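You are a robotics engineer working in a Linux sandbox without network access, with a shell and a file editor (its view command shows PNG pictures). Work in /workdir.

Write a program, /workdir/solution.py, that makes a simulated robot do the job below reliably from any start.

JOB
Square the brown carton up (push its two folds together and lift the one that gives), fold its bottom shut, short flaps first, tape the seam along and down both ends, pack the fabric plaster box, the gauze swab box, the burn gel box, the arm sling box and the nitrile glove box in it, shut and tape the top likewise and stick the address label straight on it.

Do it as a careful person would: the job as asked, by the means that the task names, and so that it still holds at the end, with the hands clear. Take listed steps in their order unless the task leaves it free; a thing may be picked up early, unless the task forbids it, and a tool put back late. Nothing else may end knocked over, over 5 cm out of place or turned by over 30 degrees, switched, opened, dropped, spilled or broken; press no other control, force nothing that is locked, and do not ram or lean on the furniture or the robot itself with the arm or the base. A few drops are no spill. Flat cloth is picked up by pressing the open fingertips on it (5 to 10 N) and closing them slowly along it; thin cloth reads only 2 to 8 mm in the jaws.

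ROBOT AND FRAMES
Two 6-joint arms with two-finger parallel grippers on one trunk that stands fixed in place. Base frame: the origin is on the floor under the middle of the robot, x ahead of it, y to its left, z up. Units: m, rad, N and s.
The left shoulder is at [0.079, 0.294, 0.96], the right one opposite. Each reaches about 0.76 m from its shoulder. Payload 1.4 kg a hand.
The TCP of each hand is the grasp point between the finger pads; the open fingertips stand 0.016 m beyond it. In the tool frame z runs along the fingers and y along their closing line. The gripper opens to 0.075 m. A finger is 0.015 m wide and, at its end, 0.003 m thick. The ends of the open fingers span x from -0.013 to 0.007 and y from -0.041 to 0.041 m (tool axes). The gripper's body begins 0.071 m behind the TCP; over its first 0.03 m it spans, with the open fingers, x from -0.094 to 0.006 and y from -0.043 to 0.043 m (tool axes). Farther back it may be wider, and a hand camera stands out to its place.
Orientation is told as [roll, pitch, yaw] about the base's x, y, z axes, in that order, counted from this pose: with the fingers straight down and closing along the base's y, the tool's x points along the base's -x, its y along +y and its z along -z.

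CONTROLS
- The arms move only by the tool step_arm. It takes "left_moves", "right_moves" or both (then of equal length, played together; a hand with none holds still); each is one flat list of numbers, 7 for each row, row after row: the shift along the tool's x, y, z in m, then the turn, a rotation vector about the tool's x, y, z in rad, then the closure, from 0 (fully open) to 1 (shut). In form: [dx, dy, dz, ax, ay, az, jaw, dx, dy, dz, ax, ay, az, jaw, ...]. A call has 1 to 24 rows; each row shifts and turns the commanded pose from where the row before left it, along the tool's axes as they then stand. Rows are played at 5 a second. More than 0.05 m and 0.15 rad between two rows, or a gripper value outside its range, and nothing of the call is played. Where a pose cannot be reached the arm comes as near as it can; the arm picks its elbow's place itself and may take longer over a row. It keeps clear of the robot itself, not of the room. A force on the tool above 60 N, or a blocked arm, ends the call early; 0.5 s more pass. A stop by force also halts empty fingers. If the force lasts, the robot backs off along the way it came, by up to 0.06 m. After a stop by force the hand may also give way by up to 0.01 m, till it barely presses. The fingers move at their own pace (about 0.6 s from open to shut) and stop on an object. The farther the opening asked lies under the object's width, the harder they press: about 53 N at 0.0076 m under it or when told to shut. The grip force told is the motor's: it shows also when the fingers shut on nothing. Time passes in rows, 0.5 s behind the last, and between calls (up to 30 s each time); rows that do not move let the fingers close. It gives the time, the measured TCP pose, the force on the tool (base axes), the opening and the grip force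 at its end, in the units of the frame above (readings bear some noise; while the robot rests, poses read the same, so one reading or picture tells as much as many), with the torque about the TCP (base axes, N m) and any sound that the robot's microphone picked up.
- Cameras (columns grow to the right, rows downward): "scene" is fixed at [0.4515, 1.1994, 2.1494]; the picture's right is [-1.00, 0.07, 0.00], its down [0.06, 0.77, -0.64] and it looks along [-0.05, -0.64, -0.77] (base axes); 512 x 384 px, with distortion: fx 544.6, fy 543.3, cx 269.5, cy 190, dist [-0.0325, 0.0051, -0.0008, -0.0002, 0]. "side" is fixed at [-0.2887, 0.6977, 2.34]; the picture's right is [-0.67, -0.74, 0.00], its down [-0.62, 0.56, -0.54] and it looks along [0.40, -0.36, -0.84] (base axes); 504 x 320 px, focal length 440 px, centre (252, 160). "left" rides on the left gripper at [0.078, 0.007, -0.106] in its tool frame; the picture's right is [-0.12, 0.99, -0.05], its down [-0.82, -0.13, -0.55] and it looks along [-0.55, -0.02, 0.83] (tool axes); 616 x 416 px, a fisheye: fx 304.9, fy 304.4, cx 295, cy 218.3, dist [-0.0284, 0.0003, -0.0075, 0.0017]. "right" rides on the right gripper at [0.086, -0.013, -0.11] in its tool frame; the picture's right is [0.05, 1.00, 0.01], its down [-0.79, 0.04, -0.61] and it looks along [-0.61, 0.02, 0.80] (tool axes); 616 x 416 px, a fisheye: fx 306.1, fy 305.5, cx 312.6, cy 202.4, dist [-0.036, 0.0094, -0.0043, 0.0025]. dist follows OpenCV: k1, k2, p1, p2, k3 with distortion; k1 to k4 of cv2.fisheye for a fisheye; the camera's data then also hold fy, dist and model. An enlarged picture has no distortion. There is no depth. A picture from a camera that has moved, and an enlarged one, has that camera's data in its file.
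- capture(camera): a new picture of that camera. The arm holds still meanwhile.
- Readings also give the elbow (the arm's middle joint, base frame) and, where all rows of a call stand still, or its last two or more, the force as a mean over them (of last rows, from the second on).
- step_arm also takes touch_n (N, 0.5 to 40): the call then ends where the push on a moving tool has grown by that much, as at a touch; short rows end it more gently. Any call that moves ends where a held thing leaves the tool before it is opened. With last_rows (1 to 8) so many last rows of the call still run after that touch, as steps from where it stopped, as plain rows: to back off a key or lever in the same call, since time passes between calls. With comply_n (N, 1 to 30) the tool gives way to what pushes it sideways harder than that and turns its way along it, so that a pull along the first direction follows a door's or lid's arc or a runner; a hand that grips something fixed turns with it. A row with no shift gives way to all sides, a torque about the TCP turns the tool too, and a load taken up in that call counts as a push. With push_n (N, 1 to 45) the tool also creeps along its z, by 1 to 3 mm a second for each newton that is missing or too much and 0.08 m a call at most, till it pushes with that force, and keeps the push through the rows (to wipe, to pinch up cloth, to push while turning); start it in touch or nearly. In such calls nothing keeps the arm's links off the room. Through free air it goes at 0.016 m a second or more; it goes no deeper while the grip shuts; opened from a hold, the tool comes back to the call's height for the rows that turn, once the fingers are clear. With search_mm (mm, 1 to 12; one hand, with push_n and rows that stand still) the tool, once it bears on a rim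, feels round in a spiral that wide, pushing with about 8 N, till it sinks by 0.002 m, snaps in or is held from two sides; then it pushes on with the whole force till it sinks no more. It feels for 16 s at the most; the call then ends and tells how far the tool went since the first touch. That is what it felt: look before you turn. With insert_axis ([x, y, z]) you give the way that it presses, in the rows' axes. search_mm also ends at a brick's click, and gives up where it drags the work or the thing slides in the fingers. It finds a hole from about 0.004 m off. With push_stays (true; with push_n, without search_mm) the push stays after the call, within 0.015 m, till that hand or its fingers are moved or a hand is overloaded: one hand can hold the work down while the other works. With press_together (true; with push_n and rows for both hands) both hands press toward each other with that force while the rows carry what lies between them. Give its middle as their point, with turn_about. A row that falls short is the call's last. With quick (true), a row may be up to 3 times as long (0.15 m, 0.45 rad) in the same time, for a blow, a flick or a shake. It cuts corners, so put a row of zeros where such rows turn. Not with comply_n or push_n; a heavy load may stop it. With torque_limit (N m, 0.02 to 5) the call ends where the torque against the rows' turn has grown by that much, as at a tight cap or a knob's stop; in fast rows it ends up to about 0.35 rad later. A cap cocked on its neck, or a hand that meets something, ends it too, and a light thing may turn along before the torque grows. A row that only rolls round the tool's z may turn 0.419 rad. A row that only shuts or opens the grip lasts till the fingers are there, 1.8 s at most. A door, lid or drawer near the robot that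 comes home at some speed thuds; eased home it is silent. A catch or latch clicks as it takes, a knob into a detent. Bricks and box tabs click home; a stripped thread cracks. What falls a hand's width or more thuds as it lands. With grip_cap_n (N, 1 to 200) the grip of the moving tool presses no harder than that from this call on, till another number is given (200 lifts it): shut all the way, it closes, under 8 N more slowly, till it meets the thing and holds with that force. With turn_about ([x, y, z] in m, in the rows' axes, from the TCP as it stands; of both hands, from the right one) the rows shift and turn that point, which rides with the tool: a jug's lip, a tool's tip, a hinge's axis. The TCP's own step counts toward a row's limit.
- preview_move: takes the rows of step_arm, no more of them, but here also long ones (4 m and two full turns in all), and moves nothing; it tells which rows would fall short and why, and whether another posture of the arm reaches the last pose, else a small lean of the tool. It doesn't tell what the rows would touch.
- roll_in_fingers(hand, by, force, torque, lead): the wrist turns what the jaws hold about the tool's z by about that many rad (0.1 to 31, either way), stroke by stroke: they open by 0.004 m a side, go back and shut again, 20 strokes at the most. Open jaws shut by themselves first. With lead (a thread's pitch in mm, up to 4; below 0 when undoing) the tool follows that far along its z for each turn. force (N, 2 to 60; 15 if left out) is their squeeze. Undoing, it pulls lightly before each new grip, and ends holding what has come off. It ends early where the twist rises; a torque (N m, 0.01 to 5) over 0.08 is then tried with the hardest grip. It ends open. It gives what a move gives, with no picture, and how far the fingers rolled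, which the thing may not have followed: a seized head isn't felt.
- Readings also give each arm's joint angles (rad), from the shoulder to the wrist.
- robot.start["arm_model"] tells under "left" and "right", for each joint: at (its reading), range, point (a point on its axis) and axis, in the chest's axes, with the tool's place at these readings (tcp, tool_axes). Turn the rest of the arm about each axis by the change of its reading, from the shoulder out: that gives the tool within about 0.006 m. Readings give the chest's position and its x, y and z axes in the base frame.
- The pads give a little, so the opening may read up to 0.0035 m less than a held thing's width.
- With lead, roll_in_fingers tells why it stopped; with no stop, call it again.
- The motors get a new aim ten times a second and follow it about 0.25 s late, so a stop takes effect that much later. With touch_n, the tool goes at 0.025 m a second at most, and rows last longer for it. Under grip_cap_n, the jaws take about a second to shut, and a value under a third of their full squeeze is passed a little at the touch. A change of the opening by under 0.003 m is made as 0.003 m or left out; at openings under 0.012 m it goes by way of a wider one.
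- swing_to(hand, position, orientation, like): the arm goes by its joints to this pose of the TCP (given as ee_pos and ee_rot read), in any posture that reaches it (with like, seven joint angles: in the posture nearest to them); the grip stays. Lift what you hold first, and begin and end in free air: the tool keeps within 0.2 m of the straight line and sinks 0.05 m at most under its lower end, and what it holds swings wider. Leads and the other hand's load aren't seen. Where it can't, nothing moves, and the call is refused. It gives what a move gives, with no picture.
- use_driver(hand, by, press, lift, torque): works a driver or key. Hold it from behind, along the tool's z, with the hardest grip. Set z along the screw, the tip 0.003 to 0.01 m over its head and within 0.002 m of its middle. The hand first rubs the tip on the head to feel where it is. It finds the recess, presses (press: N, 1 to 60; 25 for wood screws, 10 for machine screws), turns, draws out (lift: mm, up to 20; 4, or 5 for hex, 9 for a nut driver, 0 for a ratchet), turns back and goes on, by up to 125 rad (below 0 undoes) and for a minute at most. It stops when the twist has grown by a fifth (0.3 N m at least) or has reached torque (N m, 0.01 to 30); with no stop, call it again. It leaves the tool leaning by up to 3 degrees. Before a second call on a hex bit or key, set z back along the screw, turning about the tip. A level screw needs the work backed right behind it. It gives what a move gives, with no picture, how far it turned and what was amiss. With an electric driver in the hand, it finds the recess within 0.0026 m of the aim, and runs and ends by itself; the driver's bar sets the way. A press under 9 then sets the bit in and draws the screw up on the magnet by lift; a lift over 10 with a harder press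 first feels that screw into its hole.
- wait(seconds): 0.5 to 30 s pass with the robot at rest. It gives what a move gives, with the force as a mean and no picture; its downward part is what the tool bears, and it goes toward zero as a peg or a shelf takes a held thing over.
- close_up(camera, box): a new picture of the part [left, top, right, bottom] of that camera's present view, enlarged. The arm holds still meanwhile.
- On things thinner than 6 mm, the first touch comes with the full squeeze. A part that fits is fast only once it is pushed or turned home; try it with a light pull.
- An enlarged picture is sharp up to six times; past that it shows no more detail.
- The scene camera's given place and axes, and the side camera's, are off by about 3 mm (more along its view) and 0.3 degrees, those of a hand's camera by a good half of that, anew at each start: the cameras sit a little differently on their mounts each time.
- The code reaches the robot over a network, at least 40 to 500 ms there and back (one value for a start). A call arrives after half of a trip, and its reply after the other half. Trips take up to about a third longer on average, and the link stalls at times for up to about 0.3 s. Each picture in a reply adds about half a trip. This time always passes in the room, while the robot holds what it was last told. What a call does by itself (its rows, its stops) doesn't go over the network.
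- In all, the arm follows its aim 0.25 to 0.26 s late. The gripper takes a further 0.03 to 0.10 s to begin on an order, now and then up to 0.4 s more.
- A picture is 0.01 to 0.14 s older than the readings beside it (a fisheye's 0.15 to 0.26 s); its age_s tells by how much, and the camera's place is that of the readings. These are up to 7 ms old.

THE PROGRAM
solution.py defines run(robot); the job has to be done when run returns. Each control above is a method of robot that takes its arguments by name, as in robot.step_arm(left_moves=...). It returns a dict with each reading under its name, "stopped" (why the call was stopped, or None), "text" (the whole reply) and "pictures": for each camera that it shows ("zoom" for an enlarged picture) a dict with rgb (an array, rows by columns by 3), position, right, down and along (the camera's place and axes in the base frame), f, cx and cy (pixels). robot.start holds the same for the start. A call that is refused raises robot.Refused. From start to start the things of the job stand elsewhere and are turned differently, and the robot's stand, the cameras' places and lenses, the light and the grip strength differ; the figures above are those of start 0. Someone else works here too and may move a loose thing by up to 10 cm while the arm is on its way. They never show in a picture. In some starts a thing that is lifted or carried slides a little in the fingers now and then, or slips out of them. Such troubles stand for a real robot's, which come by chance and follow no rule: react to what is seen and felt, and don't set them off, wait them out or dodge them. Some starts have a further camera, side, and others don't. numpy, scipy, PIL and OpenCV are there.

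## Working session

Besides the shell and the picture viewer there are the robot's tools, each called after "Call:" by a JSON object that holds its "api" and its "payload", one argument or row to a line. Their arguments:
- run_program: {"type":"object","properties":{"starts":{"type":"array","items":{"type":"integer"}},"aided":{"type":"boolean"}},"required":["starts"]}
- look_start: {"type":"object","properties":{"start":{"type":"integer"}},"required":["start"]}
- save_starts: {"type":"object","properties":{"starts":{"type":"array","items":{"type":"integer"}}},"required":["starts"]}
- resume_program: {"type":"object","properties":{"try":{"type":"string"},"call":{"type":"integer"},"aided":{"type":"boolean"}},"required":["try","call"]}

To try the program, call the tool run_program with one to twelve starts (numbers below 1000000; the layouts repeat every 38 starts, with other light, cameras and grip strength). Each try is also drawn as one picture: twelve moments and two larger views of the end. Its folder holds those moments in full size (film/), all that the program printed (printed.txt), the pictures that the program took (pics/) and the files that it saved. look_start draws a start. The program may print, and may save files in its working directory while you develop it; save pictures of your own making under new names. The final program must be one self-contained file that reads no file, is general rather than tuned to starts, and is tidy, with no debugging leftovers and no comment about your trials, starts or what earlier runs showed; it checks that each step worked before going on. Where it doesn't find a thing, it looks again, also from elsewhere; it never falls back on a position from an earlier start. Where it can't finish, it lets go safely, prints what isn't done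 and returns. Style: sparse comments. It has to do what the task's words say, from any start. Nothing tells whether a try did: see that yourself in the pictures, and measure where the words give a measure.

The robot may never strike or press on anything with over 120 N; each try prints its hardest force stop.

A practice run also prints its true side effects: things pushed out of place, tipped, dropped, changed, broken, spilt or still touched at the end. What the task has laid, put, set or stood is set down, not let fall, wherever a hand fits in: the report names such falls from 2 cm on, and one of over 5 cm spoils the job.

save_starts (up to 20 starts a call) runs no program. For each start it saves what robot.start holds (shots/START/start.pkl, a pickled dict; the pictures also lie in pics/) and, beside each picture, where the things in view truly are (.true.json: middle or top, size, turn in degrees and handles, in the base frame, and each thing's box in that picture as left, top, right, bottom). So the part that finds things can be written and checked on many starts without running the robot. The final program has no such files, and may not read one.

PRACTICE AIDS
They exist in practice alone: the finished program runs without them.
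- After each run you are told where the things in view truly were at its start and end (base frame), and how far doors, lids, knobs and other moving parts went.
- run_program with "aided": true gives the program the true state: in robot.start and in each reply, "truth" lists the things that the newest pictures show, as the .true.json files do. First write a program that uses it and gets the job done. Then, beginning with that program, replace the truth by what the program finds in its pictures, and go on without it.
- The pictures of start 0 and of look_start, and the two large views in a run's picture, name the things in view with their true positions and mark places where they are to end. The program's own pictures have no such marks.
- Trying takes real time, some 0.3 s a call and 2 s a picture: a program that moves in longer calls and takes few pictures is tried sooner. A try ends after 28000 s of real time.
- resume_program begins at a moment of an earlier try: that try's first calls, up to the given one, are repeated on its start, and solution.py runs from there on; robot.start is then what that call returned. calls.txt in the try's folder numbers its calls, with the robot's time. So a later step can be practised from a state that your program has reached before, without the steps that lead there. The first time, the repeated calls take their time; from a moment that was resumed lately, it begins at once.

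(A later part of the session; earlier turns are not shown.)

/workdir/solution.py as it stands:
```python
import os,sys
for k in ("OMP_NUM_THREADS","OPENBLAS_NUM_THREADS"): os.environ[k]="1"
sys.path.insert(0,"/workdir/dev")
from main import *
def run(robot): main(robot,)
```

```bash
cd /workdir && ls && wc -l src/* && cat dev/build.sh && cat dev/sol
```

```text
dev
old6
old7
pics
runs
shots
solution.py
src
start0
view
   244 src/00_base.py
   110 src/10_space.py
   292 src/20_rig.py
   133 src/30_calib.py
   153 src/35_fit.py
   192 src/40_plan.py
    55 src/42_survey.py
   221 src/45_things.py
   213 src/47_bench.py
   203 src/50_handling.py
   122 src/55_square.py
   227 src/60_carton.py
   159 src/65_flaps.py
   201 src/70_tape.py
    56 src/75_pack.py
    86 src/80_label.py
   149 src/85_layout.py
    51 src/90_run.py
  2867 total
#!/bin/sh
cd /workdir; cat src/[0-9]*.py | grep -v 'if DEBUG' > solution.py; python3 -m py_compile solution.py; wc solution.py
#!/bin/sh
# usage: sol ['resume=("082",5),upto=9']
printf 'import os,sys\nfor k in ("OMP_NUM_THREADS","OPENBLAS_NUM_THREADS"): os.environ[k]="1"\nsys.path.insert(0,"/workdir/dev")\nfrom main import *\ndef run(robot): main(robot,%s)\n' "$1" > /workdir/solution.py
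cd /tmp && python3 /workdir/solution.py && echo import ok
```

```bash
cd /workdir && cat src/90_run.py && cat src/50_handling.py
```

```text
# ---------------------------------------------------------------- the job

def steps_of(rig, bench, layout):
    """The job's steps, each with its words."""
    def shutting(end, word):
        return [("fold the %s's short flaps" % word, lambda: (stand(rig, bench, layout.folding[end], end), fold_short_flaps(rig, bench))),
                ("fold the %s's long flaps" % word, lambda: fold_long_flaps(rig, bench, layout.taping[end])),
                ("tape the " + word, lambda: tape_seam(rig, bench))]

    return [("make room", layout.make_room), ("lay the tape gun ready", layout.ready_gun),
            ("square the carton", layout.square_up), ("make room", layout.make_room),
            ("stand the carton up", lambda: stand(rig, bench, layout.folding[BOTTOM], BOTTOM)), *shutting(BOTTOM, "bottom"),
            ("make room", layout.make_room), ("turn the carton over", lambda: stand(rig, bench, layout.folding[TOP], TOP)),
            *[("pack the boxes", lambda: pack_one(rig, bench))] * len(BOXES), *shutting(TOP, "top"),
            ("stick the label on", lambda: stick_label(rig, bench)), ("press the label down", lambda: press_label(rig, bench)),
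            ("put the tape gun back", layout.return_gun), ("take the hands away", lambda: stand_clear(rig, bench))]


def persist(rig, bench, step):
    """Do a step; after a mishap let go, look at the table again and try anew."""
    mishaps = balks = 0
    while True:
        TRUNK[:] = eased(TRUNK, -0.006 * balks)
        try:
            if mishaps:
                bench.review()
            return step()
        except Failed as trouble:
            mishaps += 0.5 if isinstance(trouble, Moved) else 1
            balks += isinstance(trouble, Balked)
            print("trouble:", trouble)
            let_go(rig, bench)
            if mishaps >= 3:
                raise


def run(robot):
    rig, undone = Rig(robot), ["the whole job"]
    try:
        bench = Bench(rig, *survey(rig))
        persist(rig, bench, lambda: bring_within_reach(rig, bench))
        steps = steps_of(rig, bench, Layout(rig, bench))
        undone = [words for words, _ in steps]
        for _, step in steps:
            persist(rig, bench, step)
            undone.pop(0)
        print("The job is done.")
    except (Failed, robot.Refused) as trouble:
        print("Stopped, because %s. Not done: %s." % (trouble, ", ".join(dict.fromkeys(undone))))


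# ---------------------------------------------------------------- taking and laying

HANDY = 14.0


def least(costs):
    return np.unravel_index(costs.argmin(), costs.shape)


def grasp_costs(rig, thing, places, room, gap=None):
    """Costs by place, hand and hold. The first obstacle is what the thing rests on."""
    holds, dislike = thing.holds()
    obstacles = room and eased(room[:1], 0.01) + room[1:] + TRUNK
    return np.stack([unease(hand, places[..., None, :, :] @ holds, obstacles, gap or thing.opening) + dislike
                     for hand in rig.hands], axis=-2)


def find_place(rig, bench, thing, first, then, room, shunned=()):
    """Where to lay a thing, given what each grasp costs before and after. Returns the place, the grasp and the cost."""
    places = bench.places(np.arange(-thing.half_turn, thing.half_turn, np.pi / 12)) @ pose((thing.T[2, 3] - bench.table) * Z)
    balls = placed(places, thing.balls())
    clear = clearance(balls, room[1:], 0.04)
    margin = bench.margin(balls[:, balls[0, :, 2] - balls[0, :, 3] < bench.table + 0.005]).min(axis=1)
    cost = 4 * (1 - clear / 0.04) ** 2 + 3 * norm((places - thing.T)[:, :3, 3]) + 3 * (margin < 0.03)
    cost += sum(2.0 * (clearance(balls, other.blocks()) < 0.02) for other in shunned)
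    fit_ones = (clear > 0.012) & (bench.margin(places[:, :3, 3]) > 0.04) & (margin > 0)
    if not fit_ones.any():
        return thing.T, None, np.inf
    places, cost = places[fit_ones], cost[fit_ones]
    for obstacles, most, chance in (([], 300, 3), (room, 1, 0)):
        grasps = grasp_costs(rig, thing, places, obstacles)
        total = cost + (grasps + first).min(axis=(1, 2)) + (grasps + then).min(axis=(1, 2))
        keep = np.argsort(total + chance * np.random.default_rng(0).random(len(total)))[:most]
        places, cost = places[keep], cost[keep]
    return places[0], least(grasps[keep[0]] + first), total.min()


def take(rig, bench, thing, grasp):
    hand, hold = rig.hands[grasp[0]], thing.holds()[0][grasp[1]]
    make_way(rig, rig.other(hand), bench.room())
    hover(rig, hand, thing.T @ hold, bench.room(), thing.opening)
    thing = bench.confirm(thing)
    reach(rig, hand, thing.T @ hold, bench.room(), thing.opening)
    if abs(rig.grip(hand, 0, thing.squeeze) + 0.001 - thing.size[1]) > 0.006:
        bench.lost.add(thing.name)
        raise Failed("the %s was not gripped" % thing.name)
    hand.carry(thing, hold)
    rig.go(hand, shifted(hand.goal.T, 0.015 * Z), speed=0.04)
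    withdraw(rig, hand, bench.room(), way=Z)
    if thing.mass:
        rig.go(hand, shifted(hand.goal.T, 0.015 * Z), speed=0.05, rest=2)
        hand.load = (np.clip(hand.weigh(hand.load[1]), 0.6 * thing.mass, 1.5 * thing.mass), hand.load[1])
    return hand


def set_down(rig, hand, most):
    """Lower what the hand holds till it bears, and ease the pressure."""
    start, free = hand.goal.T, np.clip(hand.miss[2], -0.004, 0.002)
    for down in np.arange(0.004, most + 0.001, 0.004):
        if hand.miss[2] < free - 0.005:
            break
        rig.go(hand, shifted(start, -down * Z), speed=0.02)
    hand.carry()
    rig.go(hand, shifted(hand.goal.T, -hand.miss), speed=0.04, rest=2)


def lay(rig, bench, hand, place):
    thing, room = replace(hand.thing, T=place), bench.room()
    hover(rig, hand, place @ hand.hold, room, way=Z)
    bench.see_held(hand)
    reach(rig, hand, shifted(place, 0.005 * Z) @ hand.hold, room, way=Z)
    set_down(rig, hand, 0.008)
    bench.note(thing)
    rig.grip(hand, min(hand.gap + (0.03 if thing.mass else 0.011), OPEN_WIDTH))
    withdraw(rig, hand, bench.room(), way=Z)


def shove(rig, bench, thing, spot, step, down, lean, outcome=None):
    """Set shut fingertips on a spot, pressing down with a force, and take the thing a step along the table."""
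    moved, room = replace(thing, T=shifted(thing.T, step) if outcome is None else outcome), bench.room(thing)
    stations = [(touching(place, clinging(lean)), eased(room[:1] + state.blocks(), 0.008) + room[1:] + eased(TRUNK, -0.012))
                for place, state in ((spot, thing), (spot + step, moved))]
    way, cost, hand = min(((*best_way(hand, stations, 0, steady=20), hand) for hand in rig.hands), key=lambda plan: plan[1])
    start, end = feasible(way, cost, "reach the " + thing.name)
    make_way(rig, rig.other(hand), bench.room())
    reach(rig, hand, shifted(start, 0.025 * Z), bench.room(), 0, way=Z)
    bench.confirm(thing)
    rig.go(hand, start, Aim(start, 0, -down * Z), Aim(end, 0, down * (unit(step) / 2 - Z)), shifted(end, 0.004 * Z), speed=0.04)
    bench.note(moved)
    withdraw(rig, hand, bench.room(), way=Z)
    return bench.seek(moved)


def draw_nearer(rig, bench, box):
    """Press on a box's nearer end and slide it towards the shoulder; it swings round behind the fingertips."""
    shoulder = min((hand.base for hand in rig.hands), key=lambda base: norm(base - box.T[:3, 3]))
    spot = min(at(box.T, box.size * [(0.25, 0, 0.5), (-0.25, 0, 0.5)]), key=lambda point: norm(point - shoulder))
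    steps = turn(Z, vec(0, 0.4, -0.4, 0.8, -0.8)) @ unit((shoulder - spot) * (1, 1, 0)) * vec(0.1, 0.07, 0.04)[:, None, None]
    steps = steps.reshape(-1, 3)
    swept = np.concatenate([placed(shifted(box.T, share * steps), box.balls()) for share in (0.5, 1)], axis=1)
    return shove(rig, bench, box, spot, steps[clearance(swept, bench.others(box), 0.025).argmax()], 4, 1.15)


def bring_within_reach(rig, bench):
    for _ in range(3):
        for box in bench.boxes:
            if grasp_costs(rig, box, box.T, [bench.top]).min() > 100:
                passes(draw_nearer, rig, bench, box)


def relay(rig, bench, thing, *options):
    """Lay a thing on a free place. Each option tells the next grasp's costs and what else to avoid; the first that can be had counts."""
    first = grasp_costs(rig, thing, thing.T, bench.room(thing))
    for then, avoided in options:
        place, grasp, cost = find_place(rig, bench, thing, first, then, bench.room(thing) + avoided)
        if cost < 100:
            return lay(rig, bench, take(rig, bench, thing, grasp), place)
    raise NoRoom("there is no room to move the " + thing.name)


def free_up(rig, bench, box):
    """Move a neighbour that keeps the hands from a box, or else draw the box out."""
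    for other in (*bench.boxes, bench.gun):
        costs = grasp_costs(rig, box, box.T, bench.room(box, other))
        hand, hold = least(costs)
        needed = rig.hands[hand].obstacle(box.T @ box.holds()[0][hold], OPEN_WIDTH)
        if costs.min() < 100 and passes(relay, rig, bench, other, (0, bench.kept_free(other) + [low_part(needed, bench)])):
            return
    draw_nearer(rig, bench, box)


def low_part(cluster, bench):
    return Cluster(cluster.balls[cluster.balls[:, 2] - cluster.balls[:, 3] < bench.table + 0.065] + (0, 0, 0, 0.008))


def put_aside(rig, bench, thing, then, briefly=False):
    """Get a thing out of the way and fit for the next grasp, if need be by passing it to the other hand."""
    first = grasp_costs(rig, thing, thing.T, bench.room(thing)).min(axis=1, keepdims=True)
    if first.min() > 100 and isinstance(thing, Box):
        free_up(rig, bench, thing)
    else:
        relay(rig, bench, thing, (then, bench.kept_free(thing)), *briefly * [(then, [])], (1e4 * (first < 100), []))


def fetch(rig, bench, thing, then):
    """Take a thing with a grasp that costs little afterwards, laying it down in between if need be. Returns the grasp."""
    for limit in (HANDY, 100, 100, 100):
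        thing = bench.things[thing.name]
        total = grasp_costs(rig, thing, thing.T, bench.room(thing)) + then
        if total.min() < min(limit + then.min(), 100):
            take(rig, bench, thing, least(total))
            return least(total)
        put_aside(rig, bench, thing, then, True)
    raise Failed("the %s cannot be taken as needed" % thing.name)


def bring(rig, bench, thing, places, costs):
    """Bring a thing to one of the places, whose costs are given by place, hand and hold."""
    hand, hold = fetch(rig, bench, thing, feasible(costs.min(axis=0), costs.min(), "lay down the " + thing.name))
    lay(rig, bench, rig.hands[hand], places[costs[:, hand, hold].argmin()])


def put_back(rig, bench, hand, then=0):
    """Lay what a hand holds where it came from or, if it is in the way there, on the nearest free place."""
    thing, room = hand.thing, bench.room() + bench.kept_free(hand.thing)
    first = np.full((2, len(thing.holds()[0])), 1e4)
    first[rig.hands.index(hand), norm((thing.holds()[0] - hand.hold).reshape(-1, 16)).argmin()] = 0
    if clearance(placed(thing.T[None], thing.balls()), room[1:])[0] < 0:
        place, _, cost = find_place(rig, bench, thing, first, then, room)
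        if cost < 100:
            return lay(rig, bench, hand, place)
    return lay(rig, bench, hand, thing.T)


def stand_clear(rig, bench):
    passes(make_way, rig, rig.right, bench.room())
    for hand in rig.hands:
        make_way(rig, hand, bench.room())


def let_go(rig, bench):
    """Take both hands off the work and park them, empty."""
    def loosen(hand):
        if hand.thing and hand.gap < 0.5 * hand.thing.size[1]:
            bench.note(replace(hand.thing, T=shifted(hand.thing.T, (hand.T - hand.thing.T)[:3, 3] * (1, 1, 0))))
            bench.lost.add(hand.thing.name)
            hand.carry()
        if not hand.thing and hand.busy:
            rig.grip(hand, min(hand.gap + 0.03, OPEN_WIDTH))
        withdraw(rig, hand, bench.room() + [rig.other(hand).obstacle()], way=Z if hand.thing else 0.3 * Z - hand.T[:3, 2])

    def park(hand):
        if hand.thing:
            put_back(rig, bench, hand)
        make_way(rig, hand, bench.room())

    passes(rig.move, {hand: [hand.T] for hand in rig.hands}, 0.04, but=Failed)
    for _ in range(3):
        hands = sorted(rig.hands, key=lambda hand: hand.thing is not None)
        if all([passes(step, hand, but=Failed) for step, hand in product((loosen, park), hands)]):
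            return
```

```bash
cd /workdir && cat src/20_rig.py
```

```text
# ---------------------------------------------------------------- moving

OPEN_WIDTH = 0.075
MOST_ROWS = 24
TIP = vec(0.005, 0, 0.016)


@dataclass
class Aim:
    """A true tool pose, the opening, and the force that a point of the tool is to exert there."""
    T: np.ndarray
    gap: float = None
    push: np.ndarray = field(default_factory=lambda: np.zeros(3))
    point: np.ndarray = field(default_factory=lambda: TIP)


class Hand(Arm):
    """An arm with its calibration, its last order and its last readings."""

    def __init__(self, name, start):
        model = start["arm_model"][name]
        super().__init__(vec(*model["point"][0][:2], model["point"][1][2]) + start["chest position"])
        self.name, self.side = name, 1 if name == "left" else -1
        self.offset, self.shift, self.flex, self.stiction = np.zeros(6), np.zeros(3), FLEX, STICTION
        self.heading, self.trim = np.zeros(6), np.zeros(6)
        self.carry()
        self.read(start)
        self.order, self.adrift = self.told, False
        self.goal = Aim(self.T, OPEN_WIDTH)
        self.lens = View(name, start["pictures"][name])
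        self.mount = inv(self.told) @ self.lens.told

    def read(self, reply):
        angles = Rotation.from_euler("xyz", reply[self.name + "_ee_rot"])
        self.told = pose(reply[self.name + "_ee_pos"] + self.shift, angles.as_matrix() @ DOWN)
        self.q = self.joints(self.told)[0]
        self.gap = reply[self.name + "_gripper_width"]

    def carry(self, thing=None, hold=pose()):
        """Note what the hand holds, and the tool's pose in that thing's frame."""
        self.thing, self.hold = thing, hold
        self.held = placed(inv(hold), thing.balls()) if thing else np.zeros((0, 4))
        self.load = (thing.mass if thing else 0.0, inv(hold)[:3, 3])

    @property
    def busy(self):
        return bool(self.thing or self.goal.push.any() or self.gap > self.goal.gap + 0.0015)

    @property
    def strain(self):
        """Joint torques from outside, as the joints' lag behind their order shows them."""
        return (self.q - self.joints(self.order)[0] + self.heading * self.stiction) * STIFFNESS

    @property
    def true_q(self):
        return self.q + self.offset + self.flex * (self.own_weight(self.q) + self.strain)

    @property
    def T(self):
        return self.tool(self.true_q)

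    def balls(self, q, gap=None):
        shoulder, elbow, pitch, _, _, tcp = self.links(q)
        tool = np.vstack([tool_balls(self.gap if gap is None else gap), self.held])
        return np.concatenate([placed(T, part) for T, part in zip((tcp, shoulder, elbow, pitch), (tool, *LIMBS))], axis=-2)

    def clearance(self, q, obstacles, gap=None, enough=0.05):
        balls = self.balls(q, gap)
        tool, shoulder = balls[:, 2:2 * len(FINGER) + len(PALM):4], inv(self.links(q)[0])
        own = OWN_ARM.distance(tool[..., :3] @ shoulder[:, :3, :3].mT + shoulder[:, None, :3, 3]) - tool[..., 3]
        return np.minimum(clearance(balls, obstacles, enough), own.min(axis=1))

    def obstacle(self, T=None, gap=None):
        balls = self.balls(self.true_q if T is None else self.joints(T)[0], gap)
        return Cluster(balls[(balls[:, 3] > 0.009) | (np.arange(len(balls)) % 3 == 0)])

    def weight(self, q):
        return self.torques(q, self.load[1], -9.81 * self.load[0] * Z)

    def weigh(self, centre):
        """The mass that hangs at a point of the tool."""
        per_kilo = self.torques(self.q, centre, -9.81 * Z) / (STICTION * STIFFNESS)
        return per_kilo @ (self.strain / (STICTION * STIFFNESS)) / (per_kilo @ per_kilo)

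    def levers(self, point):
        return np.column_stack([self.torques(self.q, point, axis) for axis in (X, Y, Z)])

    def felt(self, point=TIP):
        """The force on a point of the tool, without the load's weight."""
        trust = 1 / (STICTION * STIFFNESS)
        return np.linalg.lstsq(self.levers(point) * trust[:, None], (self.strain - self.weight(self.q)) * trust)[0]

    @property
    def miss(self):
        return at(self.goal.T, self.goal.point) - at(self.T, self.goal.point)

    def lacking(self):
        """The force that would take the tool's point to its goal."""
        levers = self.levers(self.goal.point)
        return np.linalg.solve(levers.T / STIFFNESS @ levers + np.eye(3) / 1500, self.miss)

    def orders(self, aims):
        """Poses to command so that the soft, sticky joints reach the aims."""
        out, last = [], self.joints(self.goal.T)[0]
        for goal in aims:
            q = self.joints(goal.T)[0]
            self.heading = np.clip(self.heading + (q - last) / 0.003, -1, 1)
            outside = self.weight(q) - self.torques(q, goal.point, goal.push)
            motor = q - self.offset - self.flex * (self.own_weight(q) + outside)
            motor += self.heading * self.stiction + self.trim - outside / STIFFNESS
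            out.append(self.tool(np.clip(motor, LOW + 0.004, HIGH - 0.004)))
            last = q
        return out

    def row(self, order, goal):
        step = inv(self.order) @ order
        self.order, self.goal = order, goal
        return [*step[:3, 3], *log(step[:3, :3]), np.clip(1 - goal.gap / OPEN_WIDTH, 0, 1)]

    def halt(self, gap):
        """After a stop, the measured pose is the commanded one."""
        self.order, self.heading, self.adrift = self.told, np.zeros(6), True
        self.goal = Aim(self.T, gap)


def rows_of(start, aims, counts):
    """Aims for single rows: so many for each leg of the way."""
    out = []
    for goal, count in zip(aims, counts):
        goal = replace(goal, gap=start.gap if goal.gap is None else goal.gap)
        for share in np.arange(1, count + 1) / count:
            out.append(replace(goal, T=between(start.T, goal.T, share),
                               push=start.push + share * (goal.push - start.push)))
        start = goal
    return out


class Rig:
    """The robot, moved in true coordinates."""

    def __init__(self, robot):
        self.robot, self.heard = robot, ""
        self.left, self.right = self.hands = [Hand(name, robot.start) for name in ("left", "right")]
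        self.fixed = {name: View(name, data) for name, data in robot.start["pictures"].items()
                      if name in ("scene", "side")}
        grey = np.vstack([hand.balls(hand.q) for hand in self.hands])
        grey = grey[grey[:, 3] > 0.009, :3]
        for view in (*self.fixed.values(), self.left.lens, self.right.lens):
            if view.sees(grey).sum() > 10:
                view.cast = np.median(view.tones_at(view.pixels(grey[view.sees(grey)])), axis=0) * (0, 1, 1)

    def other(self, hand):
        return self.right if hand is self.left else self.left

    def call(self, name, **arguments):
        reply = getattr(self.robot, name)(**arguments)
        for hand in self.hands:
            if hand.name + "_ee_pos" in reply:
                hand.read(reply)
        self.heard += " " + str(reply.get("heard", ""))
        return reply

    def hears(self, sound):
        """Whether the sound came since this was last asked."""
        heard, self.heard = self.heard, ""
        return sound in heard

    def move(self, ways, speed=0.15, spin=0.55, rest=0, **options):
        """Move hands along their lists of aims, leg by leg together."""
        ways = {hand: [a if isinstance(a, Aim) else Aim(a) for a in way] for hand, way in ways.items()}
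        legs = max(map(len, ways.values()))
        counts = np.ones(legs + rest, int)
        for hand, way in ways.items():
            way += way[-1:] * (len(counts) - len(way))
            for k, (a, b) in enumerate(zip([hand.goal] + way, way)):
                far, angle = apart(a.T, b.T)
                counts[k] = max(counts[k], np.ceil(5 * max(far / speed, angle / spin, norm(b.push - a.push) / 8) - 1e-6))
        rows = {hand: rows_of(hand.goal, way, counts) for hand, way in ways.items()}
        orders = {hand: hand.orders(rows[hand]) for hand in ways}
        steps = []
        for k in range(counts.sum()):
            spans = {hand: (orders[hand][k - 1] if k else hand.order, orders[hand][k]) for hand in ways}
            parts = int(max(np.max(vec(*apart(*span)) / (0.049, 0.148)) for span in spans.values())) + 1
            steps += [{hand: (between(*spans[hand], (i + 1) / parts), rows[hand][k]) for hand in ways}
                      for i in range(parts)]
        for first in range(0, len(steps), MOST_ROWS):
            played = self.play(steps[first:first + MOST_ROWS], options)
            if played is not None:
                return self.move({hand: [step[hand][1] for step in steps[first + played:]] for hand in ways}, speed, spin, **options)

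    def play(self, steps, options):
        """Send rows. A row that falls short is the last one. After a false alarm, returns how many were played whole."""
        steps = [{hand: (hand.order, hand.goal) for hand in steps[0]}] + steps
        gripped = {hand: hand.gap for hand in steps[0] if hand.goal.gap == 0 and hand.gap > 0.001}
        moves = {hand.name + "_moves": [float(x) for step in steps[1:] for x in hand.row(*step[hand])] for hand in steps[0]}
        reply = self.call("step_arm", **moves, **options)
        for name, row, short in re.findall(r"(left|right) hand out of reach\D*(\d+)(?:.*short by ([\d.]+) m)?", reply["text"]):
            for hand, (order, goal) in steps[int(row)].items():
                if hand.name == name:
                    last, before = steps[int(row) - 1][hand]
                    share = min(1, float(short or 0) / (apart(order, last)[0] + 1e-6))
                    hand.order, hand.goal = between(order, last, share), replace(goal, T=between(goal.T, before.T, share))
                    hand.adrift = True
                elif hand.order is steps[-1][hand][0]:
                    hand.order, hand.goal = order, goal
        if reply["stopped"]:
            k = np.argmin([sum(np.dot(apart(hand.T, goal.T), (1, 0.1)) + abs(hand.gap - goal.gap) for hand, (_, goal) in step.items())
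                           for step in steps])
            for hand, (_, goal) in steps[k].items():
                hand.halt(goal.gap)
            if "held thing" not in reply["stopped"] or any(hand.gap < 0.6 * gap for hand, gap in gripped.items()):
                raise Failed("a move was stopped: %s" % reply["stopped"])
            return min(k, len(steps) - 2)
        if any(apart(hand.order, order)[0] > 0.012 for hand, (order, _) in steps[-1].items()):
            raise Balked("a pose was out of reach")
        return None

    def go(self, hand, *aims, **how):
        self.move({hand: aims}, **how)

    def lead(self, ways, most=6.0, sliding=False, speed=0.05):
        """Move against a resistance, leg by leg, making up the force that lacks; when sliding, only across the push."""
        extra = {hand: np.zeros(3) for hand in ways}
        for aims in zip(*ways.values()):
            for hand, goal in zip(ways, aims):
                extra[hand] -= sliding * unit(goal.push) * (extra[hand] @ unit(goal.push))
                extra[hand] *= most / max(norm(extra[hand]), most)
            self.move({hand: [replace(goal, push=goal.push + extra[hand])] for hand, goal in zip(ways, aims)}, speed)
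            for hand in ways:
                extra[hand] += 0.8 * hand.lacking()

    def grip(self, hand, gap, force=200):
        if gap > hand.gap:
            self.go(hand, replace(hand.goal, gap=gap), rest=1)
        self.go(hand, replace(hand.goal, gap=gap), rest=3 if force == 200 else 7, grip_cap_n=force)
        return hand.gap

    def settle(self, hand, within=0.0015, point=TIP):
        """Take out what is left of the error, in free air."""
        for _ in range(3):
            if not within < norm(at(hand.T, point) - at(hand.goal.T, point)) < 0.018:
                break
            miss = hand.joints(hand.goal.T)[0] - hand.true_q
            short = miss * hand.heading > 0
            hand.trim += np.clip(miss, -0.05, 0.05) * (short | (np.abs(miss) > hand.stiction))
            hand.heading = np.where(~short & (np.abs(miss) > 0.003), 0.6 * np.sign(miss), hand.heading)
            self.go(hand, hand.goal, rest=1)

    def swing(self, hand, T):
        """Go by the joints; this also makes the commanded pose known again."""
        hand.trim = np.zeros(6)
        goal = Aim(T, hand.goal.gap)
        order = hand.orders([goal])[0]
        angles = Rotation.from_matrix(order[:3, :3] @ DOWN).as_euler("xyz")
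        try:
            reply = self.call("swing_to", hand=hand.name, position=(order[:3, 3] - hand.shift).tolist(),
                              orientation=angles.tolist())
        except self.robot.Refused:
            return False
        if reply["stopped"]:
            hand.halt(goal.gap)
            return False
        hand.order, hand.goal, hand.adrift = order, goal, False
        return True

    def camera(self, name):
        """The named camera's lens at its present, true pose."""
        for hand in self.hands:
            hand.lens.T = hand.T @ hand.mount
        camera = self.fixed.get(name) or getattr(self, name).lens
        camera.arms = [hand.obstacle() for hand in self.hands]
        return camera

    def look(self, name, points=None):
        """A whole picture, or an enlarged one of the part that holds the points (None if out of view)."""
        camera = self.camera(name)
        if points is None:
            view = View(name, self.call("capture", camera=name)["pictures"][name])
        else:
            pixels = camera.pixels(points)
            low, high = np.maximum(pixels.min(axis=0) - 3, 0), np.minimum(pixels.max(axis=0) + 3, camera.size)
            if np.any(high - low < 12):
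                return None
            try:
                reply = self.call("close_up", camera=name, box=[int(x) for x in (*low, *high)])
            except self.robot.Refused:
                return None
            view = View(name, reply["pictures"]["zoom"])
        view.T, view.cast, view.arms = camera.T, camera.cast, camera.arms
        return view
```

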